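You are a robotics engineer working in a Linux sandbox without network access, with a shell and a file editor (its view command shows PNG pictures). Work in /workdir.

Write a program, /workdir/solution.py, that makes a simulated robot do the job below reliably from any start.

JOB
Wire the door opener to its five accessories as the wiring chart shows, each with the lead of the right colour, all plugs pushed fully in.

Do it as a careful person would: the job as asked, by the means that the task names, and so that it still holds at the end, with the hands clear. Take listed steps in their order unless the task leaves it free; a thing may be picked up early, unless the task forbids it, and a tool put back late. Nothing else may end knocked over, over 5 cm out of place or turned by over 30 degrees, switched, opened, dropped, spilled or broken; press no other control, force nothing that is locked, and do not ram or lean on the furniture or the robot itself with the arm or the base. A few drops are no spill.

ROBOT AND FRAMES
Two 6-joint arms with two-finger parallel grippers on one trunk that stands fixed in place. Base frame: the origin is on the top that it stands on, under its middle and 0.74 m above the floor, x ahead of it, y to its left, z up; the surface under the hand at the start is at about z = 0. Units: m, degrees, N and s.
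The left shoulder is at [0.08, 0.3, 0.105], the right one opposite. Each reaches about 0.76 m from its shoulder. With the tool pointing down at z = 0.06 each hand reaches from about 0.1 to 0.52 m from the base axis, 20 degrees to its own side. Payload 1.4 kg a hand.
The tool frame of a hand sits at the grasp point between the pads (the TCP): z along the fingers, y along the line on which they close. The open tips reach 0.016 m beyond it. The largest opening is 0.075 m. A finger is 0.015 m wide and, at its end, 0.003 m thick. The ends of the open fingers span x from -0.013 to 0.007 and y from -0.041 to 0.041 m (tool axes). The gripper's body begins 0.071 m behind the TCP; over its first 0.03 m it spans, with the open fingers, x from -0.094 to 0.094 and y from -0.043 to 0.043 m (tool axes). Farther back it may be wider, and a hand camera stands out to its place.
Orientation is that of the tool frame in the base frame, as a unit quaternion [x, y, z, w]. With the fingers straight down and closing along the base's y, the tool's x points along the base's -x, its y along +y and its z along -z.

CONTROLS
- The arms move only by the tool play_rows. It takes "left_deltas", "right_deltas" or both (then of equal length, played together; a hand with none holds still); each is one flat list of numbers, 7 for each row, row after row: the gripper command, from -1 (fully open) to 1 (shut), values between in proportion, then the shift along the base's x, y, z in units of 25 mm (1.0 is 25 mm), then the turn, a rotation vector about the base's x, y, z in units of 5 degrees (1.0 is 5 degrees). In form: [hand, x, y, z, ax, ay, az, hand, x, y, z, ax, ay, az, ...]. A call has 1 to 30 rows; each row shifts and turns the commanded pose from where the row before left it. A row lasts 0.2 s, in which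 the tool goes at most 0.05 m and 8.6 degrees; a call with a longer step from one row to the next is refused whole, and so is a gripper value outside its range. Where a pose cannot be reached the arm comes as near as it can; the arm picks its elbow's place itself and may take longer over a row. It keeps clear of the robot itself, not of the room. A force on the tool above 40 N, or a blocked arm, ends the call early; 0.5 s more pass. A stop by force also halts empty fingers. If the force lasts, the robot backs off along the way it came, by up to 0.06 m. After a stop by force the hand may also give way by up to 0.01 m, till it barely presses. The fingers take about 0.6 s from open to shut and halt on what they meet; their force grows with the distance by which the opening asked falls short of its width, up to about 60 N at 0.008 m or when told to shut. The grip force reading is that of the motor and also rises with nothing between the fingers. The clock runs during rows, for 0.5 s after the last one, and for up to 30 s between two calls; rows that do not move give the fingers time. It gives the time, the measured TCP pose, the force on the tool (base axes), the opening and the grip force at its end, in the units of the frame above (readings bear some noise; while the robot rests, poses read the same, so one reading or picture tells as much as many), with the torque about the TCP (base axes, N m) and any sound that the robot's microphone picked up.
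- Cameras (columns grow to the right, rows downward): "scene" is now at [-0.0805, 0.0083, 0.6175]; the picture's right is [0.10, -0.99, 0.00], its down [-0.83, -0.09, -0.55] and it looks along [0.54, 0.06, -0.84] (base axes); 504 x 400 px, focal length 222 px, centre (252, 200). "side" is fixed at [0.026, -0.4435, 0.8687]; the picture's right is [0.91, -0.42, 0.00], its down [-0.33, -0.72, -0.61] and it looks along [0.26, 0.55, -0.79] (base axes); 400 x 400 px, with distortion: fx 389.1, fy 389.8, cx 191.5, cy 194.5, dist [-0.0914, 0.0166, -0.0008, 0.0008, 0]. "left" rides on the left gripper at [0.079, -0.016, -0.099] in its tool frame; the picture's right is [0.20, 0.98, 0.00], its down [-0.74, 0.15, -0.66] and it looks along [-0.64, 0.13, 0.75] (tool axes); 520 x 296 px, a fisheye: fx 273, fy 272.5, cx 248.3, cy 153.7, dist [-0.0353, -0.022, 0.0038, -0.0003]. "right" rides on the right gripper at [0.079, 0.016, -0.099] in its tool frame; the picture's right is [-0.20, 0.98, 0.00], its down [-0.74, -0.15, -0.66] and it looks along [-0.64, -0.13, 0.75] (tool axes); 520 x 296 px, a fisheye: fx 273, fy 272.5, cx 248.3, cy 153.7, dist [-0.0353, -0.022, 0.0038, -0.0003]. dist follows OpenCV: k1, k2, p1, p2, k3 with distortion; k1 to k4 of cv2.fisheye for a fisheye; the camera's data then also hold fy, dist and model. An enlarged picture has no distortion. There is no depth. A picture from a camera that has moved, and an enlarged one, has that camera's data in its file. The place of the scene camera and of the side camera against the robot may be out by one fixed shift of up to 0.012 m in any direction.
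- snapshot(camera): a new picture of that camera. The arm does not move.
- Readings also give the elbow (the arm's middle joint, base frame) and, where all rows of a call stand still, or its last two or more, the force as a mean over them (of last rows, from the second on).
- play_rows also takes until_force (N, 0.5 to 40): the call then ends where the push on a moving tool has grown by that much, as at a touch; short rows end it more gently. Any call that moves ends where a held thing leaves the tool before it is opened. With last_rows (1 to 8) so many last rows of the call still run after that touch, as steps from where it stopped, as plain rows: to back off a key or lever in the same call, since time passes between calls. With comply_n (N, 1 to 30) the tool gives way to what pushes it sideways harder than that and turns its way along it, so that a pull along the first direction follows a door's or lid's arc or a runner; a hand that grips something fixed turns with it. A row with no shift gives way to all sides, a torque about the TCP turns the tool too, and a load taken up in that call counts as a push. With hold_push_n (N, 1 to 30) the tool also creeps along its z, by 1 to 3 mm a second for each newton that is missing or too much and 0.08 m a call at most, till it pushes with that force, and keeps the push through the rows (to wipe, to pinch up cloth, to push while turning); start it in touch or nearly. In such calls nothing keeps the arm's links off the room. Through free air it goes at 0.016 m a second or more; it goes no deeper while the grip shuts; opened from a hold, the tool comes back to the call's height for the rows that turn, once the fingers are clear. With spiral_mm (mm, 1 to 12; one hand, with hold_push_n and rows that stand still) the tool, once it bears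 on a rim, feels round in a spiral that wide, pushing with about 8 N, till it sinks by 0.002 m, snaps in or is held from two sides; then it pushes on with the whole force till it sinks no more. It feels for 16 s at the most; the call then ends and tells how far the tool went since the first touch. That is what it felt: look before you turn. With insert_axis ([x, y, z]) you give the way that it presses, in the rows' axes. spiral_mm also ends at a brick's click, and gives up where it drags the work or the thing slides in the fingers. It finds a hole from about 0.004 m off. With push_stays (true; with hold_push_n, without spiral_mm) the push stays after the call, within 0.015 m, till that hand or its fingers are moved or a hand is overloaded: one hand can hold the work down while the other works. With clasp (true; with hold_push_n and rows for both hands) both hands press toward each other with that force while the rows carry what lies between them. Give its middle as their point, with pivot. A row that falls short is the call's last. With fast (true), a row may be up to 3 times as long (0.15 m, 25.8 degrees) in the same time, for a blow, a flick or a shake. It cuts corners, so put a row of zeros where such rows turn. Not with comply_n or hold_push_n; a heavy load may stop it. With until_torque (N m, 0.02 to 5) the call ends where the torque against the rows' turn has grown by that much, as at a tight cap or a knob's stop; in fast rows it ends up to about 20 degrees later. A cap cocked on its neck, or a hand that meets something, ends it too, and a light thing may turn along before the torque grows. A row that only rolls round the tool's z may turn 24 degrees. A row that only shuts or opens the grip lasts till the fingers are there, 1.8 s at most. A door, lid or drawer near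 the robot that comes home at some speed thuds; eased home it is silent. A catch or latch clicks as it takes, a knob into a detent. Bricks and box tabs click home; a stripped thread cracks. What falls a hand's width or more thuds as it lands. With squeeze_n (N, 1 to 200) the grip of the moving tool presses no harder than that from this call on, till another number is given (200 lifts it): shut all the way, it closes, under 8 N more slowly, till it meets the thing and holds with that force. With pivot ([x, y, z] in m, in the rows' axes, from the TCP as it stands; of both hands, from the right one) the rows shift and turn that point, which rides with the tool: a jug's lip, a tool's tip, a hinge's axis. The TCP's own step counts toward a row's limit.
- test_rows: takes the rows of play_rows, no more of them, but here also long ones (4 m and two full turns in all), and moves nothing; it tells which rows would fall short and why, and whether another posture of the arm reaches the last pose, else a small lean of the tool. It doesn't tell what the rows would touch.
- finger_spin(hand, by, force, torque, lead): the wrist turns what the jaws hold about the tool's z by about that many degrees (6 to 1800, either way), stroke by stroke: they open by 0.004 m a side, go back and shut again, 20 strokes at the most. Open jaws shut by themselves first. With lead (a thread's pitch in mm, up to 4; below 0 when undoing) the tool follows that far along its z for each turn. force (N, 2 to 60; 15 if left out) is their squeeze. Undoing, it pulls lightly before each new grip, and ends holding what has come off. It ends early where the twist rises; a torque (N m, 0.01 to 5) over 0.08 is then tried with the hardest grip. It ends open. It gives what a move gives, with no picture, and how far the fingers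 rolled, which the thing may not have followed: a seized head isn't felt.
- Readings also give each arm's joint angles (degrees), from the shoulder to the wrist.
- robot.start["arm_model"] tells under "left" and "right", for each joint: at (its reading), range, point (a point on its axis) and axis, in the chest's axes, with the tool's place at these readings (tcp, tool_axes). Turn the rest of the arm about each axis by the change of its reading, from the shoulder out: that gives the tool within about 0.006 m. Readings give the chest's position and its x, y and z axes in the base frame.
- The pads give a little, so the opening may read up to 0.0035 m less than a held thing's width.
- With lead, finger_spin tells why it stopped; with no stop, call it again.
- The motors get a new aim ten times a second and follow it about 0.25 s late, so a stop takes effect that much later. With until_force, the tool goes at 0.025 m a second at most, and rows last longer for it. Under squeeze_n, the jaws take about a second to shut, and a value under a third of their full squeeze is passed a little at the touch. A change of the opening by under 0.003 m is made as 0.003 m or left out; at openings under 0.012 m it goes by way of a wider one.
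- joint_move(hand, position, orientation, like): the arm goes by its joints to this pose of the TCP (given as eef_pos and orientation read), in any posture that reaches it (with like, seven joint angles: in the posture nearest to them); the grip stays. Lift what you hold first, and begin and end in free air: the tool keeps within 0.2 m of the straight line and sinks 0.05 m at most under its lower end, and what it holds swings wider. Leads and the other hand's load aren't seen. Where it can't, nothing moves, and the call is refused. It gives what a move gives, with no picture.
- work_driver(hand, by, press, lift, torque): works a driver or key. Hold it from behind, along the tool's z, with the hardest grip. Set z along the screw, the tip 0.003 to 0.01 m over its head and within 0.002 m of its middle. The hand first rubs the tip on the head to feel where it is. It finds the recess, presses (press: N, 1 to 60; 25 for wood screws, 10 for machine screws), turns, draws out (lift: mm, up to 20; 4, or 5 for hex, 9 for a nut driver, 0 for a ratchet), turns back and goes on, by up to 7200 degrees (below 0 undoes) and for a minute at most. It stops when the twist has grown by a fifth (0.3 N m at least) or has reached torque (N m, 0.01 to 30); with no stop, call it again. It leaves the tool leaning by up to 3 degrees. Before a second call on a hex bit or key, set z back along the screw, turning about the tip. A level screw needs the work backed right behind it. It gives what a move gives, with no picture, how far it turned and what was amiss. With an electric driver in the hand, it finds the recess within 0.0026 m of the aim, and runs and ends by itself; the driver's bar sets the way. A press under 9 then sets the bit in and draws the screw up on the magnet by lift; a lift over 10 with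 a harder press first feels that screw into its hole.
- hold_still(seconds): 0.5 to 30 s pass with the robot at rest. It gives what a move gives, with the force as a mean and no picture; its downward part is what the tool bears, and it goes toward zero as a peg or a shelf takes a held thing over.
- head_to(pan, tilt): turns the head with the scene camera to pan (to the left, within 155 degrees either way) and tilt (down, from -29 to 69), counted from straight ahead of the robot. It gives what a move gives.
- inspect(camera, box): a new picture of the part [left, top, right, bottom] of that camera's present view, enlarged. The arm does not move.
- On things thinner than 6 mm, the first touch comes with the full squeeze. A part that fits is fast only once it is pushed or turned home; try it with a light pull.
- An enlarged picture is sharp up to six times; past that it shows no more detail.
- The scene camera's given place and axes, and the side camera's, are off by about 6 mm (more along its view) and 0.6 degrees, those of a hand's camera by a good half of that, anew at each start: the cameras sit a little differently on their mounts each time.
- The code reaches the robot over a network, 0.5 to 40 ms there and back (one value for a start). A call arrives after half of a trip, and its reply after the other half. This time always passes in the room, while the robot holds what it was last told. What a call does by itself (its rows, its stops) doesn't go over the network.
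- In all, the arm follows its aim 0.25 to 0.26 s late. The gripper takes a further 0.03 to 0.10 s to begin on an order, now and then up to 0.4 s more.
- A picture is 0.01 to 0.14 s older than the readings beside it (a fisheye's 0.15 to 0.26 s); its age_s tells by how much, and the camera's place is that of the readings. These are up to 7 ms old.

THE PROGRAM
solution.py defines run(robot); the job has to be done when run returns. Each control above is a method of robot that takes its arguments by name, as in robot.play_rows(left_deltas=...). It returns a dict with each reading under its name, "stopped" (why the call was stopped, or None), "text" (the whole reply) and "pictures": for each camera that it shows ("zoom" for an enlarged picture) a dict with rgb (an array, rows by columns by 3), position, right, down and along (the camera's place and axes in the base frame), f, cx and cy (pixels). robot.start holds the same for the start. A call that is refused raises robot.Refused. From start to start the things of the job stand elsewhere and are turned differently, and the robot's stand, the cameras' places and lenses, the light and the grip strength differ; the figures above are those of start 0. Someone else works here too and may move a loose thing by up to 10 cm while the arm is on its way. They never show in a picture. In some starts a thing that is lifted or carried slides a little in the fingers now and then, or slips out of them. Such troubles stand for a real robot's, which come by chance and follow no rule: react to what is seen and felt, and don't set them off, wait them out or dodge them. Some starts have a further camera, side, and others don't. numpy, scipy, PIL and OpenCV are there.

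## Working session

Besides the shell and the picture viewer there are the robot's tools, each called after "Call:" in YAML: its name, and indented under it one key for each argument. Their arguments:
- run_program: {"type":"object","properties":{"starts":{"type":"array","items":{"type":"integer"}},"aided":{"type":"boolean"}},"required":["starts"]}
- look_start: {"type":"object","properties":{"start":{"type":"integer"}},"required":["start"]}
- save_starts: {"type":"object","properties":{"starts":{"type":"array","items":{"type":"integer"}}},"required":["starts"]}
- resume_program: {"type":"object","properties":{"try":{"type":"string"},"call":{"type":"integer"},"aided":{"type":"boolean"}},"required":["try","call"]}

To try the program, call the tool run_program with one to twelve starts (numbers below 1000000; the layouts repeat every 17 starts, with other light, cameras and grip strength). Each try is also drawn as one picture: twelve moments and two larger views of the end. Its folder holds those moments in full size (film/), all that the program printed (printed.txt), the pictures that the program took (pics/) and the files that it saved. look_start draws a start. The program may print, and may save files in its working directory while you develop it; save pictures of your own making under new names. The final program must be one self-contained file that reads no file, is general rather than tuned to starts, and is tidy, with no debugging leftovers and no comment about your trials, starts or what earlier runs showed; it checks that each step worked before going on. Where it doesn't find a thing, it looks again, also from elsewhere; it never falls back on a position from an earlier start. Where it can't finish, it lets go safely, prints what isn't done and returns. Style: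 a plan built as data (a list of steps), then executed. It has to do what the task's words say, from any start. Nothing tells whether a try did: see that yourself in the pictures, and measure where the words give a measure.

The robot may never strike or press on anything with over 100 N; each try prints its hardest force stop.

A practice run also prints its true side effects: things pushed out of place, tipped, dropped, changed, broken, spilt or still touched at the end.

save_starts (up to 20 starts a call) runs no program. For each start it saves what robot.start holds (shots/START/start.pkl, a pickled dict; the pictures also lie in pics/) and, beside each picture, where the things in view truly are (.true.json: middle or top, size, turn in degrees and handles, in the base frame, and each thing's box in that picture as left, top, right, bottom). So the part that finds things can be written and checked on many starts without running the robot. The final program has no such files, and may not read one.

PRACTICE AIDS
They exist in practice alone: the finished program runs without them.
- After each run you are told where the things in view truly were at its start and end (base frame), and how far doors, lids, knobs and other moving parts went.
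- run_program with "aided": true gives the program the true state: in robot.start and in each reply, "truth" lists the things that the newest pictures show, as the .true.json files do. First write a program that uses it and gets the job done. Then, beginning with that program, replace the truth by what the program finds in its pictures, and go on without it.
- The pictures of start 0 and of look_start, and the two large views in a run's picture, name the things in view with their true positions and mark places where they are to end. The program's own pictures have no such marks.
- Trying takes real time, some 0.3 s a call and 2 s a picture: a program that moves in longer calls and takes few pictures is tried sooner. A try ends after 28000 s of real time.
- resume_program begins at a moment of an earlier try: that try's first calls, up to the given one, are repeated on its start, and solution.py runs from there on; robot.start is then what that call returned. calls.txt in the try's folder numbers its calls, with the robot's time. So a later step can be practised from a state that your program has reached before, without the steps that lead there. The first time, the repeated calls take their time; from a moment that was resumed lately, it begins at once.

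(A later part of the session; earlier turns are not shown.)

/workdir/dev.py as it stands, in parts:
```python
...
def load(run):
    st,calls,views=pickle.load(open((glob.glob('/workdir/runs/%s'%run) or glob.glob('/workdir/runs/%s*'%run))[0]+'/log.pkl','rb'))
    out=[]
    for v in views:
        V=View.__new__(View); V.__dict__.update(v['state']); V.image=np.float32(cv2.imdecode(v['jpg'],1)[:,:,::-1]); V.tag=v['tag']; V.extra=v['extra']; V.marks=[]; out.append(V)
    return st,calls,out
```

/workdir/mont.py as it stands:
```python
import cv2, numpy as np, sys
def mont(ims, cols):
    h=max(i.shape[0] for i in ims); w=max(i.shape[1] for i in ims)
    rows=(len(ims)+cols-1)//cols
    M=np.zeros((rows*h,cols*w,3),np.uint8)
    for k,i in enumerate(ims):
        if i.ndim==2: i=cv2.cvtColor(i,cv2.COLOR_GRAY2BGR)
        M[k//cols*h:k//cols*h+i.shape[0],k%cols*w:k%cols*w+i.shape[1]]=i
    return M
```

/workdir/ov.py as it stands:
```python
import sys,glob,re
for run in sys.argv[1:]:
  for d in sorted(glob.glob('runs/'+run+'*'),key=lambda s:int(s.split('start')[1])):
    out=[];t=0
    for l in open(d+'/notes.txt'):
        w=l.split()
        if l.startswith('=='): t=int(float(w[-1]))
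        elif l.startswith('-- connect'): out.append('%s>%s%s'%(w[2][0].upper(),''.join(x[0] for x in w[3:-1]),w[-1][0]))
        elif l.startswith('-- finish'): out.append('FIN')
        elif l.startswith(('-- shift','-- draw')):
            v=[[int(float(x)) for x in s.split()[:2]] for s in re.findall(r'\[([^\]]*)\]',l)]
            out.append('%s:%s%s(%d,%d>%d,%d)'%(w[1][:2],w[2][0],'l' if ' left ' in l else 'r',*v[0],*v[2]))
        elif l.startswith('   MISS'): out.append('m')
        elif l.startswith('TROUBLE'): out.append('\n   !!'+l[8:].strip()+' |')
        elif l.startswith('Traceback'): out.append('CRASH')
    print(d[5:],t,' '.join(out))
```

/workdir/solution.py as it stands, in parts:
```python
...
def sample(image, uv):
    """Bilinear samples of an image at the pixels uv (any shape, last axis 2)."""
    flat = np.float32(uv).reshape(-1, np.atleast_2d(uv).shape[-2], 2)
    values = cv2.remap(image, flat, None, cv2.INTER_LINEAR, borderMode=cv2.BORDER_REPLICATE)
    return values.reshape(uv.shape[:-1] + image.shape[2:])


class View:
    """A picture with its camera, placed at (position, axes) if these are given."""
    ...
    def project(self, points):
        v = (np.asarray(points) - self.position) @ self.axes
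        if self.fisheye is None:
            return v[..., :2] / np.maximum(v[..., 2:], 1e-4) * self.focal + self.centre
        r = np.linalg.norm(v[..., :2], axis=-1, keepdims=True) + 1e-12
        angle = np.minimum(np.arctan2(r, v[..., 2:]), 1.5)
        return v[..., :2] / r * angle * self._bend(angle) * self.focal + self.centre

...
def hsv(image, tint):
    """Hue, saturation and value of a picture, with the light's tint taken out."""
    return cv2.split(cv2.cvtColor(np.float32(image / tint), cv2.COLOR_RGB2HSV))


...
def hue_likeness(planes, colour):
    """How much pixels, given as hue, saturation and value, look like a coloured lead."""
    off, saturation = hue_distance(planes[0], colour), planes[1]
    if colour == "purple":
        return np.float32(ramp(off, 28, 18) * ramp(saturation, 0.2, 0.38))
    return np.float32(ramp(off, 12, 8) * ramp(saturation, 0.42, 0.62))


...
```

```bash
cd /workdir && python3 ov.py 024
```

```text
024_start7 1350 sh:yl(319,128>350,25) W>p1l 
   !!79 another cable lies across the white plug | W>p1l W>BRl sh:pr(340,-33>237,-25) R>WBr 
   !!254 another cable lies across the red plug | R>WBr 
   !!288 another cable lies across the red plug | R>WBr 
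   !!321 another cable lies across the red plug | R>WBr 
   !!354 another cable lies across the red plug | R>WBr 
   !!386 another cable lies across the red plug | R>WBr 
   !!419 another cable lies across the red plug | dr:rr(271,-236>234,-211) R>WBr 
   !!478 another cable lies across the red plug | R>WBr 
   !!513 another cable lies across the red plug | O>BBr O>p6r sh:pr(246,-34>212,-112) P>p5r sh:pl(213,-114>225,-162) sh:pr(229,-159>250,-200) P>Kr dr:yr(385,-103>266,-85) dr:yr(329,-120>274,-89) dr:yr(323,-115>276,-89) dr:yr(333,-109>267,-77) Y>p2l m dr:yr(307,143>245,86) dr:yr(294,135>242,82) dr:yr(324,149>232,84) dr:yr(290,109>241,67) Y>BSl sh:rr(178,-68>337,-25) dr:rl(219,-200>197,-162) sh:rr(203,-142>225,-150) R>WBr R>p4r
024_start8 1125 sh:yr(291,-81>275,-50) R>p4r R>WBr sh:pr(352,-20>225,-100) sh:pl(345,59>350,-25) sh:pr(240,-121>212,-187) P>p5r sh:pr(222,-189>350,-287) P>Kr sh:wl(275,198>350,87) W>BRl W>p1l m dr:yr(317,-138>328,-181) dr:yr(332,-193>258,-251) dr:yr(336,-210>296,-317) dr:yr(326,-234>262,-272) dr:yr(320,-227>269,-265) Y>p2r m m dr:yl(321,-194>251,-117) dr:yl(307,-144>266,-83) Y>BSl m m 
   !!901 the yellow plug has turned in the fingers | Y>BSl 
   !!939 the yellow plug is not where it was seen | sh:yl(270,-16>350,187) dr:yr(319,98>270,105) 
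   !!1019 neither hand gets to the yellow plug or its cable | 
   !!1019 neither hand gets to the yellow plug or its cable | O>BBr O>p6r 
   !!1125 neither hand gets to the yellow plug or its cable | 
   !!1125 neither hand gets to the yellow plug or its cable | 
   !!1125 neither hand gets to the yellow plug or its cable | 
   !!1125 neither hand gets to the yellow plug or its cable | 
   !!1125 neither hand gets to the yellow plug or its cable | 
   !!1125 neither hand gets to the yellow plug or its cable | 
   !!1125 neither hand gets to the yellow plug or its cable | 
   !!1125 neither hand gets to the yellow plug or its cable |
024_start9 820 sh:yl(299,106>225,75) sh:wl(379,312>350,175) sh:wl(384,370>350,250) W>p1l m W>BRl dr:pr(363,-59>318,-59) sh:pr(297,-69>225,-150) R>p4r R>WBr P>p5r dr:pl(347,-200>247,-92) dr:pl(282,-153>264,-30) dr:pl(311,-121>250,-49) sh:pr(252,-70>275,-225) P>Kr Y>p2l m m 
   !!715 neither hand gets to the yellow plug or its cable | 
   !!715 neither hand gets to the yellow plug or its cable | 
   !!715 neither hand gets to the yellow plug or its cable | 
   !!715 neither hand gets to the yellow plug or its cable | O>BBr O>p6r 
   !!820 neither hand gets to the yellow plug or its cable | 
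   !!820 neither hand gets to the yellow plug or its cable | 
   !!820 neither hand gets to the yellow plug or its cable | 
   !!820 neither hand gets to the yellow plug or its cable | 
   !!820 neither hand gets to the yellow plug or its cable | 
   !!820 neither hand gets to the yellow plug or its cable | 
   !!820 neither hand gets to the yellow plug or its cable | 
   !!820 neither hand gets to the yellow plug or its cable |
024_start10 787 R>WBr m R>p4r sh:pl(358,153>337,112) sh:pl(342,55>200,-137) P>p5r sh:pr(215,-146>337,-237) P>Kr sh:wl(357,332>337,187) sh:wl(380,367>337,262) W>p1l W>BRl sh:yl(232,16>325,237) Y>p2l Y>BSl O>BBr O>p6r 
   !!780 the orange plug is not where it was seen | O>p6r
```

```bash
cd /workdir && cat nv.py sv.py; python3 nv.py 024_start9 640 720 | tail -70
```

```text
import sys,re
# nv.py RUN t0 t1 [-v]: notes between the steps starting at these times
run=sys.argv[1]; t0,t1=float(sys.argv[2]),float(sys.argv[3]); v='-v' in sys.argv
t=0
for l in open('runs/'+run+'/notes.txt'):
    if l.startswith('=='): t=float(l.split()[-1])
    if t0<=t<=t1:
        if not v and (re.match(r'\s*(shift left|\[view \d+\] scene)',l)): continue
        print(l.rstrip()[:260])
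import sys,pickle,re
from mont import *
run=sys.argv[1] if '/' in sys.argv[1] else 'runs/'+sys.argv[1]
st,calls,views=pickle.load(open(run+'/log.pkl','rb'))
sel=[]
for a in sys.argv[2:]:
    if re.fullmatch(r'\d+-\d+',a): x,y=map(int,a.split('-')); sel+=range(x,min(y+1,len(views)))
    elif a.isdigit(): sel.append(int(a))
    else: sel+=[i for i,v in enumerate(views) if a in v['tag']]
ims=[]
for k in sel:
    v=views[k]; i=cv2.imdecode(v['jpg'],1)
    for uv,ok,seen in v['state'].get('marks',[]):
        for p,o,s in zip(uv,ok,seen):
            if s and np.isfinite(p).all(): cv2.circle(i,tuple(np.round(p*8).astype(int)),10,(0,255,0) if o else (255,0,255),-1,cv2.LINE_AA,3)
    cv2.putText(i,f"{k} {v['tag']}",(5,20),0,0.6,(0,255,255),2); ims.append(i)
cols=min(len(ims),3 if len(ims)<=6 else 4 if len(ims)<=16 else 6)
M=mont(ims,cols); f=min(1,1600/M.shape[1])
cv2.imwrite('v/a.png',cv2.resize(M,None,fx=f,fy=f,interpolation=cv2.INTER_AREA)); print(len(views))
== plug in the other end of the yellow lead 715.80
-- ends BEAM SENDER 0 True
TROUBLE 715 neither hand gets to the yellow plug or its cable
== plug in the other end of the yellow lead 715.80
scan ['BEAM RECEIVER', 'KEYPAD', 'WALL BUTTON', 'port 1', 'port 2', 'port 4', 'port 5'] | white | yellow [302.2 202.3] 48 | red | purple | orange [ 375.0 -341.9] -12 [ 362.1 -444.4] -12
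-- ends BEAM SENDER 0 True
TROUBLE 715 neither hand gets to the yellow plug or its cable
== plug in the other end of the yellow lead 715.80
scan ['BEAM RECEIVER', 'KEYPAD', 'WALL BUTTON', 'port 1', 'port 2', 'port 4', 'port 5'] | white | yellow [302.2 202.3] 48 | red | purple | orange [ 375.0 -341.9] -12 [ 362.1 -444.4] -12
-- ends BEAM SENDER 0 True
TROUBLE 715 neither hand gets to the yellow plug or its cable
== plug in the other end of the yellow lead 715.80
scan ['BEAM RECEIVER', 'KEYPAD', 'WALL BUTTON', 'port 1', 'port 2', 'port 4', 'port 5'] | white | yellow [302.2 202.3] 48 | red | purple | orange [ 375.0 -341.9] -12 [ 362.1 -444.4] -12
-- ends BEAM SENDER 0 True
TROUBLE 715 neither hand gets to the yellow plug or its cable
== make room for the orange lead 715.80
scan ['BEAM RECEIVER', 'KEYPAD', 'WALL BUTTON', 'port 1', 'port 2', 'port 4', 'port 5'] | white | yellow [302.2 202.3] 48 | red | purple | orange [ 375.0 -341.9] -12 [ 362.1 -444.4] -12
== plug in one end of the orange lead 715.80
-- ends port 6 0.12 False BACKUP BATTERY 0.01 False
-- connect orange BACKUP BATTERY right
jump [-0.1  0.4 -0.9  0.1  0.1 -0.2]
  [view 190] sight BACKUP BATTERY
sight BACKUP BATTERY [-0.8  7.5 -0.1] [-0.0  2.4  0.4] 1.00
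  [view 191] find orange
find 0.92 [ 1.4  2.2 -0.3] [ 348.0 -418.3   -1.5] [ 1.7  3.3 -7.9] 0.92
  [view 192] track orange
track [0.9 2.4 1.3] [ 0.7  3.3 -7.4] 0.95
   error [18.0  1.2 -6.3]
  [view 193] track orange
track [ 0.4 -0.7  1.2] [ 0.7  3.4 -7.4] 0.94
   error [-0.3 -0.1 -2.4]
  [view 194] track orange
track [-0.7 -1.5 -0.3] [ 0.9  3.3 -7.7] 0.95
   error [-0.9 -0.1  0.1]
grip 14.10 [-5.8 -0.0 18.7] [0.0 0.3 0.0] err [-0.9 -0.1  0.1]
   haul [ 334.6 -415.7   45.1] [-2.6  0.0 -3.2] 14.10
  [view 195] lifted orange
   foreign 0.00
   haul [ 342.4 -381.1   48.4] [ 0.2 -0.1  0.4] 14.10
   haul [ 350.1 -345.4   47.2] [ 0.5 -1.4  1.7] 14.10
  [view 196] aim BACKUP BATTERY
   held [-6.0 -0.3 18.3] [ 0.3  0.2 -0.3] 0.88
   ring 1 [ 0.5 -1.5  0.1] 0.78 tip [-27.1   7.5  -5.6] 361,-348,40/0/0
  [view 197] aim BACKUP BATTERY
   held [-5.8 -0.3 18.2] [ 0.2  0.0 -0.3] 0.88
   ring 0 [-0.1 -2.0  0.9] 0.46 tip [-16.2   3.7  -3.3] 373,-351,42/0/0
  [view 198] aim BACKUP BATTERY
   held [-5.8 -0.3 18.2] [ 0.4  0.0 -0.3] 0.88
   ring 0 [ 0.2 -0.0  0.5] 0.29 tip [-7.3  0.5 -1.6] 382,-354,44/0/0
   touch [ 3.1  1.1 -0.3] [ 0.7  0.3 -0.7] 392,-355,45/0/0
STOP right stopped in row 5 (right hand): the arm was blocked; the commanded pose is now the measured one [ 384.6 -353.0   51.9] [ 0.5  0.3 -2.9] False
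   pressed [ 6.4  1.4 -0.3] 395,-355,45/0/0
   tug [-0.1 -0.0  0.0  0.0  0.0 -0.0]
   SOUND ['heard: snap']
   push 21 [-25.1   0.8   0.7] 0 0 401,-355,45/0/1
   push 26 [-27.7  -0.2  11.6] 0 0 401,-355,45/0/1
scan ['BACKUP BATTERY', 'BEAM RECEIVER', 'KEYPAD', 'WALL BUTTON', 'port 1', 'port 2', 'port 4', 'port 5'] | white | yellow [302.2 202.3] 48 | red | purple | orange [ 375.0 -338.6] -24
```

View /workdir/runs/024_start9/film.png

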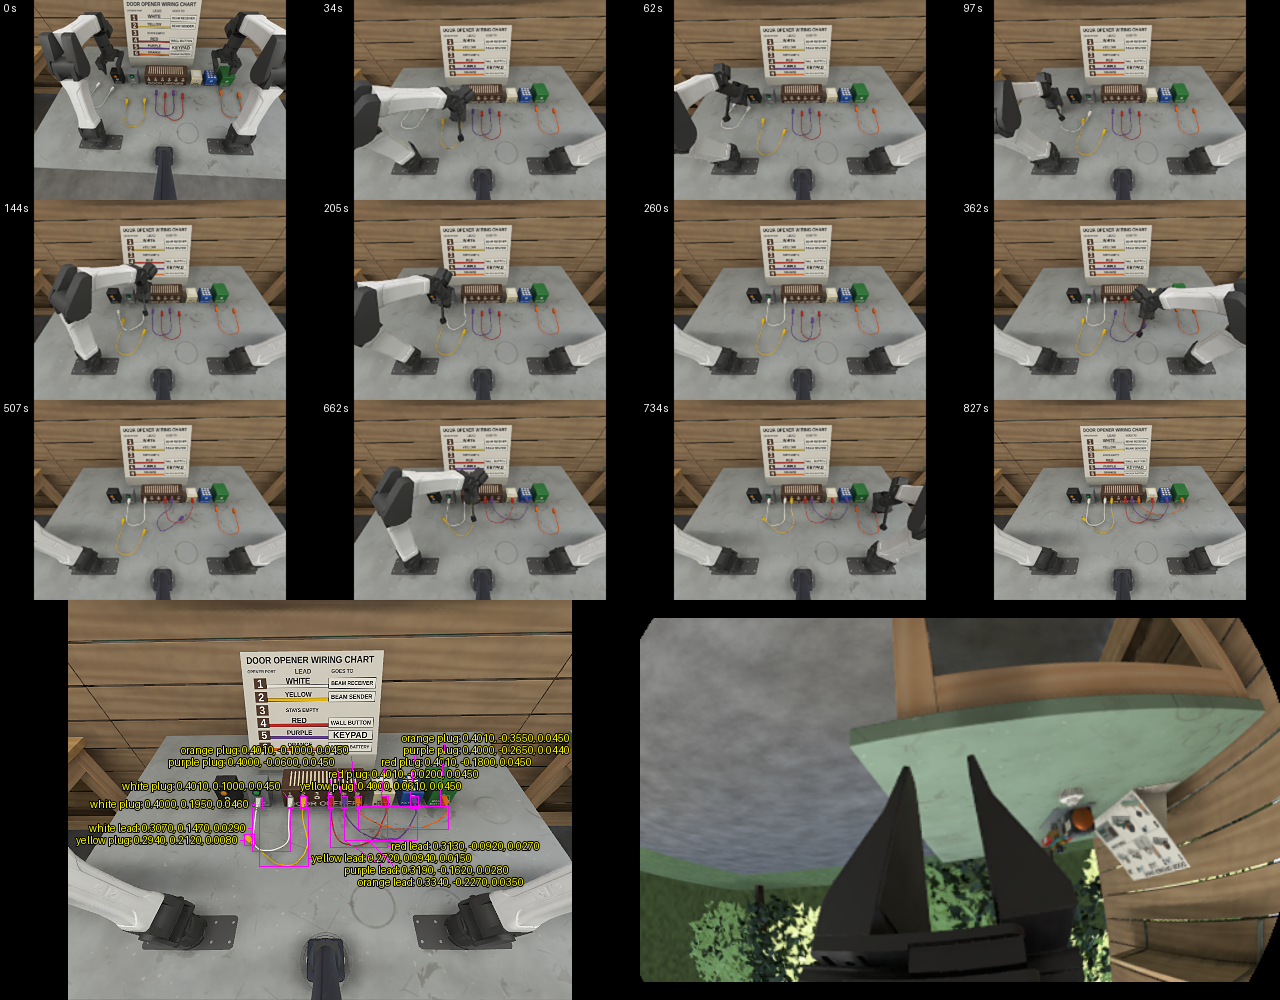

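```bash
cd /workdir && grep -n "view 18[0-9]\]" runs/024_start9/notes.txt | head -20; python3 sv.py 024_start9 171 172 175 176 179 180; grep -n "scene" runs/024_start9/notes.txt | tail -30 | head -20
```

```text
660:  [view 180] scene
661:  [view 181] scene
666:  [view 182] scene
667:  [view 183] scene
668:  [view 184] scene
669:  [view 185] scene
674:  [view 186] scene
675:  [view 187] scene
676:  [view 188] scene
677:  [view 189] scene
244
779:  [view 214] scene
780:  [view 215] scene
789:  [view 216] scene
790:  [view 217] scene
791:  [view 218] scene
792:  [view 219] scene
797:  [view 220] scene
798:  [view 221] scene
799:  [view 222] scene
800:  [view 223] scene
805:  [view 224] scene
806:  [view 225] scene
807:  [view 226] scene
808:  [view 227] scene
812:  [view 228] scene
813:  [view 229] scene
814:  [view 230] scene
815:  [view 231] scene
824:  [view 232] scene
825:  [view 233] scene
```

```bash
cd /workdir && python3 sv.py 024_start9 182 183 184
```

```text
244
```

View /workdir/v/a.png

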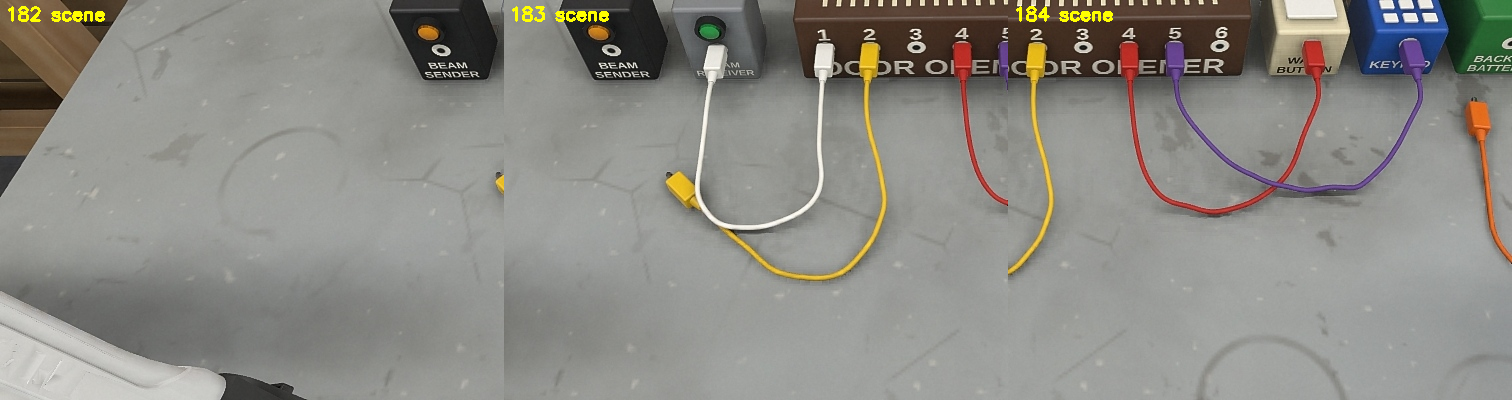

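```bash
cd /workdir && grep -n "lifted\|foreign" runs/024_start7/notes.txt | paste - - | head -14
```

```text
42:  [view 16] lifted yellow	43:   foreign 0.00
77:  [view 27] lifted white	78:   foreign 0.18
106:  [view 36] lifted white	107:   foreign 0.00
157:  [view 48] lifted white	158:   foreign 0.00
212:  [view 62] lifted purple	213:   foreign 0.00
241:  [view 71] lifted red	242:   foreign 0.31
270:  [view 80] lifted red	271:   foreign 0.24
295:  [view 88] lifted red	296:   foreign 0.24
328:  [view 98] lifted red	329:   foreign 0.30
353:  [view 106] lifted red	354:   foreign 0.36
378:  [view 114] lifted red	379:   foreign 0.35
413:  [view 126] lifted red	414:   foreign 0.16
442:  [view 135] lifted red	443:   foreign 0.15
474:  [view 145] lifted orange	475:   foreign 0.00
```

```bash
cd /workdir && python3 sv.py 024_start7 27 36 65 71 80 88 98 106 114 126 135 145
```

```text
333
```

View /workdir/v/a.png

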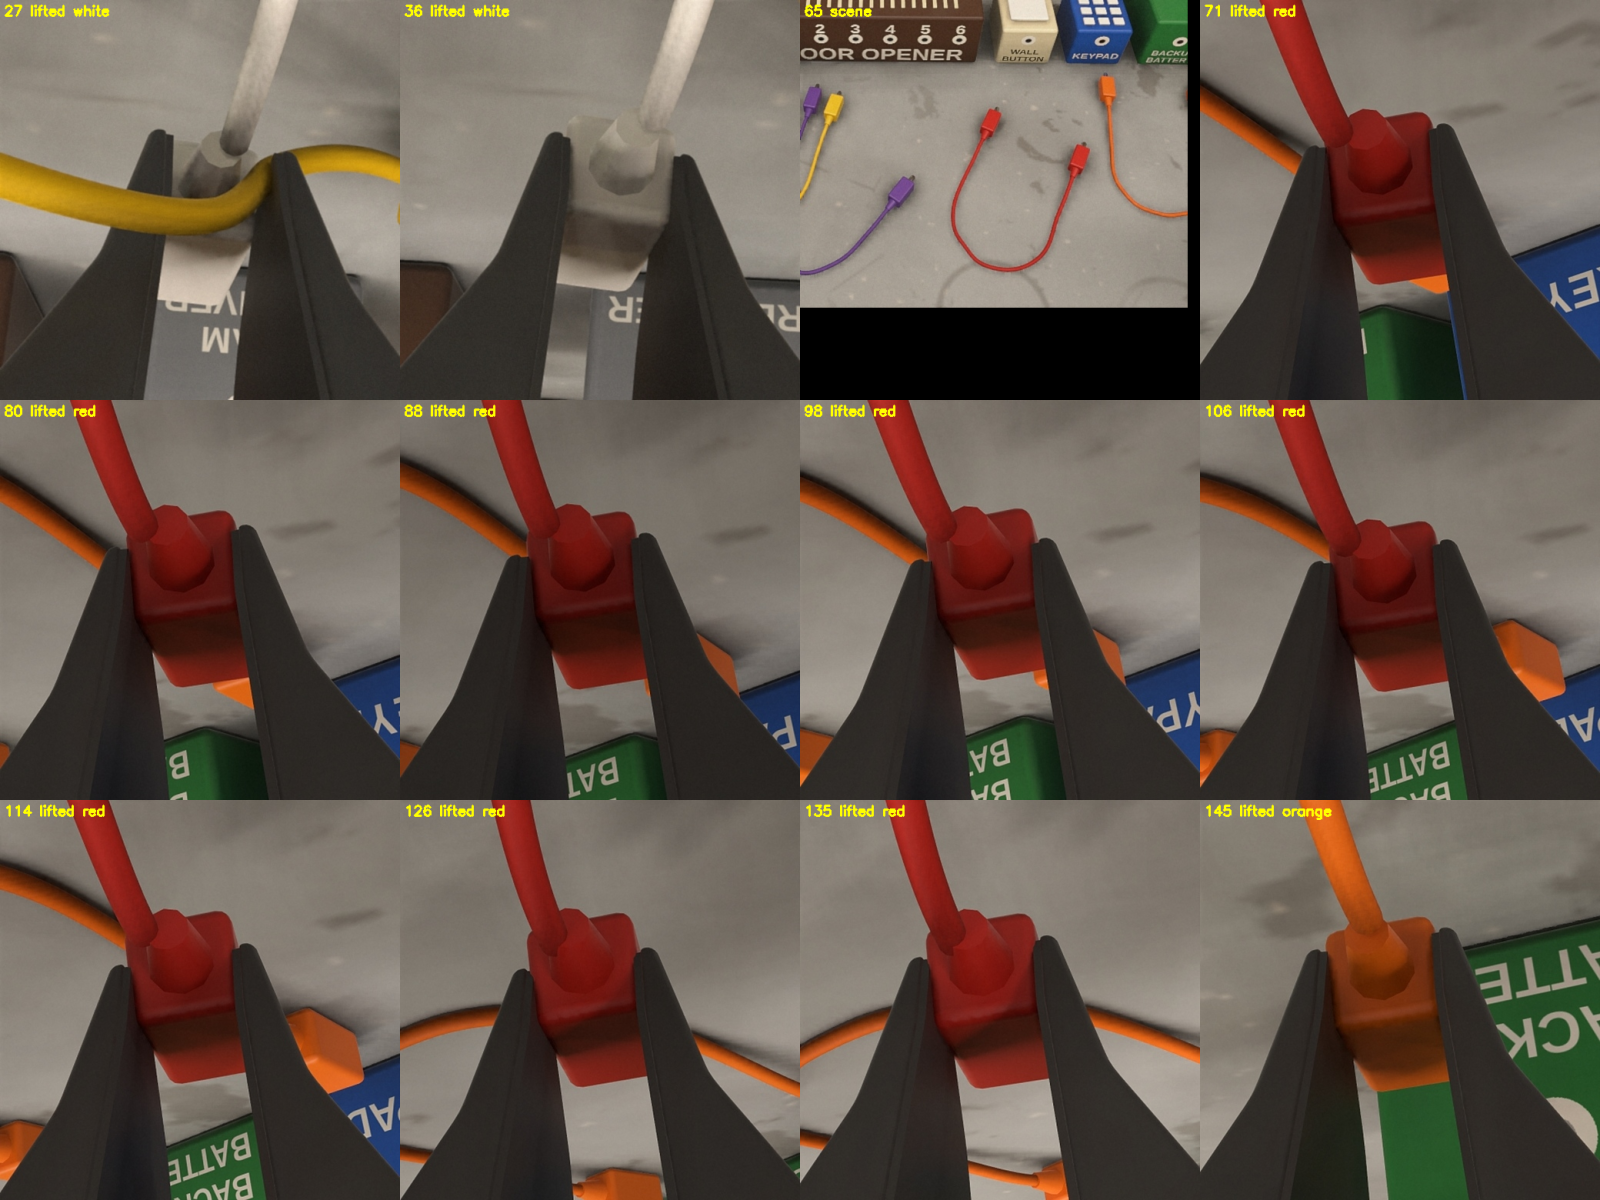

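```bash
cd /workdir && cat > e14.py <<'EOF'
import sys,pickle,glob,numpy as np,cv2
import solution as S
for run in sorted(sum([glob.glob('runs/%s*'%p) for p in sys.argv[1:]],[])):
    try: st,calls,views=pickle.load(open(run+'/log.pkl','rb'))
    except Exception as e: continue
    for k,v in enumerate(views):
        if v['tag'].startswith('lifted') and 'pose' in v['extra']:
            view=S.View.__new__(S.View); view.__dict__.update(v['state']); view.image=np.float32(cv2.imdecode(v['jpg'],1)[:,:,::-1])
            c,a=v['extra']['pose']; col=v['tag'].split()[1]
            top = [[x, y, S.HALF_WIDTH] for x in np.linspace(-0.012, 0.012, 13) for y in (-0.004, 0, 0.004)]
            uv=view.project(c+np.array(top)@a.T)
            h,s,val=[x.ravel() for x in S.hsv(S.sample(view.image,uv)[None],v['extra']['tint'])]
            h=(h+60)%360-60
            fo={cc:float((S.hue_likeness((h,s,val),cc)*(s>0.66*(cc!='purple'))).mean()) for cc in S.HUES if cc!=col}
            cc=max(fo,key=fo.get)
            if fo[cc]>0.02 or col=='orange' and k%3==0: print(run[5:],k,col,cc,round(fo[cc],2),'hue',np.percentile(h,[0,10,50,90,100]).round(),'sat',np.percentile(s,[0,10,50,90,100]).round(2))
EOF
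python3 e14.py 01 02
```

```text
022_start0 72 orange red 0.0 hue [22. 23. 24. 25. 26.] sat [0.86 0.87 0.89 0.91 0.93]
022_start2 147 orange red 0.0 hue [16. 18. 19. 21. 24.] sat [0.6  0.65 0.74 0.84 0.93]
022_start2 360 orange red 0.0 hue [13. 14. 17. 21. 24.] sat [0.46 0.48 0.63 0.84 0.93]
022_start3 46 red orange 0.02 hue [ 5.  5.  8. 11. 12.] sat [0.62 0.65 0.71 0.76 0.78]
022_start4 41 red orange 0.02 hue [ 2.  4.  7.  9. 11.] sat [0.68 0.7  0.72 0.76 0.79]
022_start4 72 orange yellow 0.0 hue [21. 22. 23. 26. 34.] sat [0.63 0.72 0.82 0.91 0.93]
022_start4 84 orange red 0.0 hue [12. 15. 17. 20. 21.] sat [0.57 0.6  0.71 0.81 0.88]
023_start3 51 orange red 0.0 hue [17. 18. 19. 20. 21.] sat [0.63 0.67 0.71 0.75 0.76]
023_start5 15 orange red 0.0 hue [17. 17. 22. 23. 23.] sat [0.59 0.65 0.83 0.87 0.88]
023_start5 231 red orange 0.03 hue [-19.   3.   6.   9.  12.] sat [0.52 0.68 0.74 0.76 0.79]
023_start6 180 orange red 0.0 hue [15. 15. 17. 18. 20.] sat [0.45 0.48 0.58 0.69 0.72]
023_start6 189 orange red 0.0 hue [18. 19. 21. 24. 25.] sat [0.74 0.78 0.89 0.93 0.95]
023_start6 198 orange red 0.0 hue [19. 19. 22. 24. 25.] sat [0.83 0.87 0.92 0.95 0.96]
023_start6 249 orange red 0.0 hue [17. 19. 22. 24. 25.] sat [0.76 0.79 0.91 0.95 0.96]
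023_start6 258 orange red 0.0 hue [17. 20. 22. 25. 25.] sat [0.84 0.87 0.92 0.95 0.97]
023_start6 357 orange red 0.0 hue [ 16.  20.  22.  24. 288.] sat [0.03 0.86 0.91 0.95 0.98]
023_start6 366 orange red 0.0 hue [14. 19. 22. 24. 24.] sat [0.37 0.85 0.9  0.94 0.96]
023_start6 384 orange red 0.0 hue [18. 19. 22. 24. 26.] sat [0.8  0.83 0.9  0.94 0.96]
023_start6 420 orange red 0.0 hue [19. 20. 21. 24. 25.] sat [0.79 0.84 0.9  0.94 0.98]
023_start6 429 orange red 0.0 hue [  1.  20.  22.  25. 281.] sat [0.03 0.87 0.92 0.94 0.96]
023_start6 462 orange red 0.0 hue [17. 18. 22. 24. 24.] sat [0.7  0.73 0.89 0.93 0.96]
024_start7 27 white yellow 0.18 hue [24. 25. 34. 44. 46.] sat [0.06 0.07 0.14 0.88 0.94]
024_start7 71 red orange 0.3 hue [ 4.  6.  9. 14. 15.] sat [0.7  0.71 0.76 0.79 0.84]
024_start7 80 red orange 0.26 hue [ 5.  6.  9. 13. 15.] sat [0.71 0.74 0.78 0.81 0.83]
024_start7 88 red orange 0.26 hue [ 6.  6.  8. 13. 15.] sat [0.78 0.79 0.81 0.83 0.88]
024_start7 98 red orange 0.29 hue [ 5.  6.  9. 16. 66.] sat [0.01 0.66 0.78 0.8  0.89]
024_start7 106 red orange 0.36 hue [ 6.  6.  9. 15. 17.] sat [0.73 0.76 0.78 0.81 0.92]
024_start7 114 red orange 0.37 hue [ 0.  6.  9. 16. 17.] sat [0.18 0.73 0.77 0.8  0.81]
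024_start7 126 red orange 0.17 hue [ 5.  5.  7. 13. 14.] sat [0.7  0.72 0.77 0.79 0.83]
024_start7 135 red orange 0.16 hue [ 4.  5.  7. 12. 16.] sat [0.68 0.72 0.75 0.77 0.85]
024_start7 159 orange red 0.0 hue [ 1. 17. 19. 21. 22.] sat [0.36 0.74 0.79 0.83 0.87]
024_start7 311 red orange 0.11 hue [ 2.  5.  9. 12. 13.] sat [0.27 0.71 0.77 0.79 0.81]
024_start8 285 orange red 0.0 hue [20. 23. 23. 25. 29.] sat [0.64 0.7  0.83 0.87 0.88]
024_start8 297 orange red 0.0 hue [13. 15. 18. 20. 21.] sat [0.43 0.5  0.62 0.74 0.78]
024_start9 99 red orange 0.06 hue [ 3.  4.  8. 11. 13.] sat [0.61 0.65 0.7  0.74 0.78]
024_start9 195 orange red 0.0 hue [17. 18. 19. 22. 23.] sat [0.67 0.74 0.78 0.86 0.95]
```

```bash
cd /workdir && python3 nv.py 024_start8 430 1020 | grep -v "view\|shift left\|   error\|^track\|haul\|   down\|held\|jump" | cut -c1-230
```

```text
== plug in the other end of the white lead 488.00
-- ends port 1 0 False
-- connect white port 1 left
sight port 1 [0.2 1.7 0.8] [-0.0  1.6 -1.2] 1.00
find 0.94 [ 1.9  2.4 -0.8] [353.8  86.0   3.4] [-0.7  2.4  5.9] 0.92
grip 14.10 [-8.0  0.0 18.7] [0.0 0.1 0.0] err [ 0.9 -0.1  1.1]
   foreign 0.00
   ring 1 [-0.9 -1.4 -0.0] 0.68 tip [-26.8  -4.7  -2.8] 362,46,43/-2/0 401,145,45/0/1
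   ring 0 [0.2 1.8 1.0] 0.35 tip [-12.4  -2.0  -1.0] 376,48,45/-1/0 401,145,45/0/1
   ring 0 [-0.1  1.2  0.1] 0.29 tip [-7.1 -0.9 -0.6] 381,50,46/0/0 401,145,45/0/1
   touch [ 2.8 -1.5  0.6] [-0.2 -0.2  0.3] 391,48,46/0/0 401,145,45/0/1
   pressed [ 3.4 -2.2  0.8] 392,49,46/0/0 401,145,45/0/1
   tug [-0.0 -0.1  0.1  1.9 -0.1 -0.0]
   MISS 1.36
   ring 0 [ 0.3 -2.3  0.4] 0.28 tip [-12.2   2.7  -2.2] 379,53,44/-1/-3 401,145,45/0/1
   ring 0 [-0.1  1.6 -0.0] 0.22 tip [-4.3 -0.3  0.7] 385,49,48/0/-2 401,145,45/0/1
   touch [ 3.2  0.7 -0.1] [-0.1  1.8  0.5] 392,50,46/0/-3 401,145,45/0/1
   pressed [ 6.1 -0.4  0.2] 396,50,46/1/-3 401,145,45/0/1
   tug [-0.0  0.0  0.0  0.0  0.0 -0.0]
   SOUND ['heard: snap']
STOP left stopped in row 8 (left hand): the arm was blocked; the commanded pose is now the measured one [388.6  53.2  56.9] [ 0.3 -0.4 -1.6] False
   push 21 [-14.9  -2.0   0.6] 0 0 401,50,46/0/-2 401,145,45/0/1
STOP left stopped in row 8 (left hand): the arm was blocked; the commanded pose is now the measured one [388.9  53.3  57.0] [-0.5 -0.2 -3.0] False
   push 26 [-22.9  -0.4   1.1] 0 0 401,50,46/0/-2 401,145,45/0/1
scan ['BEAM RECEIVER', 'KEYPAD', 'WALL BUTTON', 'port 1', 'port 4', 'port 5'] | white | yellow [ 317.1 -138.9] 96 [ 291.9 -154.1] 59 | red | purple | orange [ 299.3 -376.1] 36 [ 358.5 -459.2] 36
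== make room for the yellow lead 552.60
== plug in one end of the yellow lead 552.60
-- ends BEAM SENDER 0.19 True port 2 0.18 True
-- draw yellow [ 317.1 -138.9    7.5] right [3.0 0.0] [ 328.8 -181.3    7.5] [ 20.1 -61.8  -0.0]
cable grip 1.90 [10.6  4.5 -8.5]
scan ['BEAM RECEIVER', 'KEYPAD', 'WALL BUTTON', 'port 1', 'port 4', 'port 5'] | white | yellow [ 332.9 -193.8] 36 [ 348.4 -214.7] 84 | red | purple | orange [ 299.3 -376.1] 36 [ 358.5 -459.2] 36
-- ends BEAM SENDER 0.23 True port 2 0.24 True
-- draw yellow [ 332.9 -193.8    7.5] right [-25.0   0.0] [ 258.6 -251.7    7.5] [-52.6 -38.2  -0.0]
cable grip 2.20 [  3.3   0.4 -17.8]
scan ['BEAM RECEIVER', 'KEYPAD', 'WALL BUTTON', 'port 1', 'port 4', 'port 5'] | white | yellow [ 336.0 -210.6] 72 | red | purple | orange [ 299.2 -376.1] 36 [ 358.5 -459.2] 36
scan ['BEAM RECEIVER', 'KEYPAD', 'WALL BUTTON', 'port 1', 'port 4', 'port 5'] | white | yellow [ 338.9 -210.8] 72 | red | purple | orange [ 302.1 -376.7] 36 [ 361.5 -459.3] 36
scan ['BEAM RECEIVER', 'KEYPAD', 'WALL BUTTON', 'port 1', 'port 4', 'port 5'] | white | yellow [ 333.9 -209.1] 72 | red | purple | orange [ 297.2 -374.5] 36 [ 356.9 -457.6] 36
scan ['BEAM RECEIVER', 'KEYPAD', 'WALL BUTTON', 'port 1', 'port 4', 'port 5'] | white | yellow [ 335.3 -211.1] 72 | red | purple | orange [ 299.5 -377.1] 36 [ 357.7 -460.1] 36
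scan ['BEAM RECEIVER', 'KEYPAD', 'WALL BUTTON', 'port 1', 'port 4', 'port 5'] | white | yellow [ 336.5 -210.7] 72 | red | purple | orange [ 299.3 -376.9] 36 [ 358.6 -459.0] 36
-- ends port 2 0 True
-- draw yellow [ 336.5 -210.7    7.5] right [15.0  0.0] [ 296.4 -317.3    7.5] [-38.2 -52.6  -0.0]
cable grip 2.60 [ 7.0 -1.9 -7.8]
scan ['BEAM RECEIVER', 'KEYPAD', 'WALL BUTTON', 'port 1', 'port 4', 'port 5'] | white | yellow [ 326.3 -234.1] 36 [ 324.4 -270.5] 72 | red | purple | orange [ 299.2 -376.9] 36 [ 358.6 -459.0] 36
-- ends BEAM SENDER 0.29 True port 2 0.31 True
   refused would fall short: row 27 (row 27: the arm would meet the robot's body; short by 0.01 m and 1.0 degrees; anothe
   refused would fall short: row 28 (row 28: the arm would meet the robot's body; short by 0.007 m and 0.0 degrees; anoth
   refused would fall short: row 29 (row 29: the arm would meet the robot's body; short by 0.009 m and 1.0 degrees; anoth
   refused would fall short: row 29 (row 29: the arm would meet the robot's body; short by 0.007 m and 1.0 degrees; anoth
-- draw yellow [ 326.3 -234.1    7.5] right [-25.0   0.0] [ 262.9 -272.4    7.5] [-59.4 -26.4  -0.0]
cable grip 3.30 [  3.0  -0.1 -17.6]
scan ['BEAM RECEIVER', 'KEYPAD', 'WALL BUTTON', 'port 1', 'port 4', 'port 5'] | white | yellow [ 320.4 -227.2] 36 [ 327.4 -267.5] 72 | red | purple | orange [ 299.2 -376.9] 36 [ 358.6 -459.0] 36
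-- ends BEAM SENDER 0.29 True port 2 0.30 True
   refused would fall short: row 28 (row 28: the arm would meet the robot's body; short by 0.007 m and 0.0 degrees; anoth
   refused would fall short: row 29 (row 29: the arm would meet the robot's body; short by 0.009 m and 1.0 degrees; anoth
   refused would fall short: row 29 (row 29: the arm would meet the robot's body; short by 0.007 m and 1.0 degrees; anoth
   refused would fall short: row 29 (row 29: the arm would meet the robot's body; short by 0.009 m and 1.0 degrees; anoth
-- draw yellow [ 320.4 -227.2    7.5] right [-12.0   0.0] [ 269.1 -265.8    7.5] [-56.3 -32.5  -0.0]
cable grip 1.90 [  2.7   0.4 -12.8]
scan ['BEAM RECEIVER', 'KEYPAD', 'WALL BUTTON', 'port 1', 'port 4', 'port 5'] | white | yellow [ 322.4 -225.9] 36 [ 326.4 -267.6] 72 | red | purple | orange [ 299.2 -376.9] 36 [ 358.6 -459.0] 36
-- ends BEAM SENDER 0.29 True port 2 0.30 True
-- connect yellow port 2 right
sight port 2 [ 0.2 -1.7  2.5] [ 0.0 -0.9  0.5] 1.00
find 0.85 [-4.9 10.8  9.7] [ 314.4 -250.3   11.6] [-9.3 -6.9 68.9] 0.75
grip 14.10 [-5.8 -0.0 18.0] [0.0 0.7 0.0] err [-1.4 -2.0  0.4]
   foreign 0.00
   ring 1 [1.0 4.4 0.2] 0.67 tip [-27.6   0.2  -8.7] 364,12,37/183/-1
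   ring 0 [-0.5 -3.6 -0.6] 0.24 tip [-9.9  6.7  3.0] 380,16,48/181/1
   ring 0 [-0.2 -0.7 -0.4] 0.36 tip [-6.7  3.1  0.3] 383,13,45/180/1
   touch [ 1.7 -1.2 -2.8] [-0.3  1.0 -0.5] 391,9,42/179/0
   pressed [ 1.3 -1.0 -2.6] 391,9,42/179/0
   tug [ 0.1 -0.0  0.0  2.0  0.0 -0.1]
   MISS -0.74
   ring 0 [0.3 2.7 1.2] 0.53 tip [-14.2  -3.0  -8.2] 377,7,38/180/-1
   ring 0 [ 0.2  2.2 -0.1] 0.06 tip [-2.9 -1.1  2.6] 387,13,49/180/1
   touch [2.1 1.4 1.1] [ 0.4  1.1 -0.3] 391,14,47/180/1
   pressed [1.2 2.1 1.1] 391,14,47/180/1
   tug [ 0.0  0.0 -0.0  1.9 -0.0  0.0]
   MISS -0.81
   ring 0 [-0.1 -0.0 -0.1] 0.40 tip [-12.5  -0.3  -4.1] 378,10,42/181/-1
   ring 0 [ 0.3 -1.6  1.1] 0.29 tip [-5.4 -0.6 -1.8] 383,10,46/180/0
   touch [ 3.2 -0.5 -2.3] [-0.5  1.4 -0.6] 392,10,45/179/0
   pressed [ 7.1 -0.5 -2.2] 396,10,45/179/0
   tug [ 0.1 -0.0  0.0  0.1 -0.0 -0.1]
   SOUND ['heard: snap']
STOP right stopped in row 8 (right hand): the arm was blocked; the commanded pose is now the measured one [390.7   5.7  57.9] [-0.1 -0.3 -2.0] False
   push 21 [-13.9   6.2   2.7] 0 0 401,10,45/180/1
STOP right stopped in row 8 (right hand): the arm was blocked; the commanded pose is now the measured one [390.9   5.6  58.0] [-0.9 -0.3 -2.6] False
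   push 26 [-21.5   2.1   1.8] 0 0 401,10,45/180/1
scan ['BEAM RECEIVER', 'KEYPAD', 'WALL BUTTON', 'port 1', 'port 2', 'port 4', 'port 5'] | white | yellow [ 321.3 -194.5] -48 | red | purple | orange [ 299.2 -376.9] 36 [ 358.6 -459.0] 36
== plug in the other end of the yellow lead 785.70
-- ends BEAM SENDER 0 True
-- draw yellow [ 321.3 -194.5    7.5] left [15.0  0.0] [ 251.6 -117.1    7.5] [-38.2  52.6  -0.0]
cable grip 1.50 [ -2.1   0.5 -10.8]
scan ['BEAM RECEIVER', 'KEYPAD', 'WALL BUTTON', 'port 1', 'port 2', 'port 4', 'port 5'] | white | yellow [ 307.6 -144.7] -59 | red | purple | orange [ 299.2 -376.9] 36 [ 358.6 -459.0] 36
-- ends BEAM SENDER 0 True
-- draw yellow [ 307.6 -144.7    7.5] left [15.0  0.0] [266.1 -83.2   7.5] [-38.2  52.6  -0.0]
cable grip 1.90 [ 3.8 -1.7 -8.7]
scan ['BEAM RECEIVER', 'KEYPAD', 'WALL BUTTON', 'port 1', 'port 2', 'port 4', 'port 5'] | white | yellow [251.3 -71.8] -96 | red | purple | orange [ 299.2 -376.9] 36 [ 358.6 -459.0] 36
-- ends BEAM SENDER 0 False
-- connect yellow BEAM SENDER left
sight BEAM SENDER [ 0.7 -2.2 -0.0] [-0.0  0.0 -1.1] 1.00
find 0.94 [-1.9 -2.7  2.8] [245.1 -67.4   7.0] [ -2.4   2.0 -95.5] 0.94
grip 14.40 [-7.1  0.0 17.9] [0.0 0.2 0.0] err [-0.4  0.3  1.4]
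   foreign 0.00
   ring 1 [3.3 3.6 2.4] 0.68 tip [-25.2  -7.4  -6.0] 365,233,41/37/2 400,11,45/176/0
   slid? 0.38 0.73
   ring 0 [-0.6  0.1 -1.9] 0.36 tip [-13.9  -4.1  -3.5] 375,235,44/43/2 400,11,45/176/0
   ring 0 [-0.1  0.1 -0.3] 0.32 tip [-8.3 -2.9 -3.4] 380,236,45/42/2 400,11,45/176/0
   touch [ 2.6 -1.7 -1.8] [-2.7  5.1  1.8] 391,236,46/35/2 400,11,45/176/0
   pressed [ 1.8 -7.5 -2.0] 391,233,46/26/2 400,11,45/176/0
   tug [ 0.1  0.1 -0.1  1.6 -0.3  0.0]
   MISS -0.21
   ring 0 [ 0.1 -0.2  0.2] 0.25 tip [-13.1  -2.7   1.3] 376,236,49/21/2 400,11,45/176/0
   ring 0 [-0.1 -0.4 -0.4] 0.11 tip [-4.0 -1.9  1.2] 385,236,49/16/1 400,11,45/176/0
   touch [ 2.5 -2.1 -1.9] [-5.8  4.7  2.6] 391,236,46/9/1 400,11,45/176/0
   pressed [ 1.7 -7.3 -1.6] 391,232,47/7/1 400,11,45/176/0
   tug [ 0.1 -0.0 -0.0  1.5 -0.2  0.0]
   MISS -0.34
   ring 0 [ 0.0 -0.4  0.0] 0.32 tip [-13.1  -2.8  -1.2] 376,236,47/1/0 400,11,45/176/0
TROUBLE 901 the yellow plug has turned in the fingers
== plug in the other end of the yellow lead 924.90
scan ['BEAM RECEIVER', 'KEYPAD', 'WALL BUTTON', 'port 1', 'port 2', 'port 4', 'port 5'] | white | yellow [269.7 -24.6] -119 | red | purple | orange [ 299.2 -376.9] 36 [ 358.6 -459.0] 36
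-- ends BEAM SENDER 0 False
-- connect yellow BEAM SENDER left
find 0.79 [0.4 2.9 4.3] [265.8 -14.6   8.6] [  -2.0    3.1 -125.8] 0.56
find 0.62 [ 1.3 11.4 -0.6] [267.1  -3.2   8.0] [   7.8  -21.6 -126.0] 0.43
TROUBLE 939 the yellow plug is not where it was seen
== plug in the other end of the yellow lead 947.60
scan ['BEAM RECEIVER', 'KEYPAD', 'WALL BUTTON', 'port 1', 'port 2', 'port 4', 'port 5'] | white | yellow [270.7 -16.6] -132 | red | purple | orange [ 299.2 -376.9] 36 [ 358.6 -459.0] 36
-- ends BEAM SENDER 0 False
-- shift yellow [270.7 -16.6   7.5] left [15.0  0.0] [350.0 187.5   7.5] 0.00 0.38
find 0.81 [-2.3 -1.4  3.5] [264.0 -10.9   7.7] [   1.1    1.4 -129.1] 0.84
grip 14.10 [-0.8 -0.0 13.8] [  0.0 -16.3   0.0] err [ 0.5 -1.8  0.2]
   foreign 0.00
scan ['BEAM RECEIVER', 'KEYPAD', 'WALL BUTTON', 'port 1', 'port 2', 'port 4', 'port 5'] | white | yellow [319.9  98.6] -132 | red | purple | orange [ 299.2 -376.9] 36 [ 358.6 -459.0] 36
-- ends BEAM SENDER 0 True
-- draw yellow [319.9  98.6   7.5] right [15.0  0.0] [270.0 105.0   7.5] [-20.1 -61.8  -0.0]
cable grip 2.60 [-1.5  3.0 -7.7]
scan ['BEAM RECEIVER', 'KEYPAD', 'WALL BUTTON', 'port 1', 'port 2', 'port 4', 'port 5'] | white | yellow [300.4  90.3] -108 | red | purple | orange [ 299.2 -376.9] 36 [ 358.6 -459.0] 36
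-- ends BEAM SENDER 0 True
TROUBLE 1019 neither hand gets to the yellow plug or its cable
== plug in the other end of the yellow lead 1019.40
scan ['BEAM RECEIVER', 'KEYPAD', 'WALL BUTTON', 'port 1', 'port 2', 'port 4', 'port 5'] | white | yellow [300.4  90.3] -108 | red | purple | orange [ 299.2 -376.9] 36 [ 358.6 -459.0] 36
-- ends BEAM SENDER 0 True
TROUBLE 1019 neither hand gets to the yellow plug or its cable
== make room for the orange lead 1019.40
scan ['BEAM RECEIVER', 'KEYPAD', 'WALL BUTTON', 'port 1', 'port 2', 'port 4', 'port 5'] | white | yellow [300.4  90.3] -108 | red | purple | orange [ 299.2 -376.9] 36 [ 358.6 -459.0] 36
== plug in one end of the orange lead 1019.40
-- ends port 6 0.09 False BACKUP BATTERY 0.00 False
-- connect orange BACKUP BATTERY right
sight BACKUP BATTERY [-1.1  4.9  0.1] [-0.0  1.8  1.0] 1.00
find 0.92 [0.8 0.5 1.8] [ 350.0 -443.9    3.2] [ 0.4  3.2 36.5] 0.94
grip 14.10 [-5.7  0.0 19.8] [0.0 0.6 0.0] err [-0.3  0.5 -0.9]
   foreign 0.00
   ring 1 [ 0.7 -1.4  0.2] 0.78 tip [-26.5   4.2  -3.4] 364,-402,42/-1/0
   ring 0 [0.2 0.8 0.3] 0.25 tip [-11.1  -1.2   1.4] 379,-406,47/-1/1
   ring 0 [ 0.1 -0.1  0.4] 0.32 tip [-6.7  0.6 -1.4] 384,-404,44/0/0
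   touch [ 2.1  0.0 -0.1] [-0.3  0.6 -0.2] 393,-405,45/0/0
   pressed [ 5.3 -0.3 -0.0] 396,-405,45/0/1
   tug [-0.1  0.0 -0.0  0.1 -0.0  0.0]
   SOUND ['heard: snap']
   push 21 [-22.0   2.1  -4.3] 0 0 401,-405,45/0/1
   push 26 [-24.0   0.7   8.1] 0 0 401,-405,45/0/1
scan ['BACKUP BATTERY', 'BEAM RECEIVER', 'KEYPAD', 'WALL BUTTON', 'port 1', 'port 2', 'port 4', 'port 5'] | white | yellow [300.4  90.3] -108 | red | purple | orange [ 308.8 -349.2] 36
```

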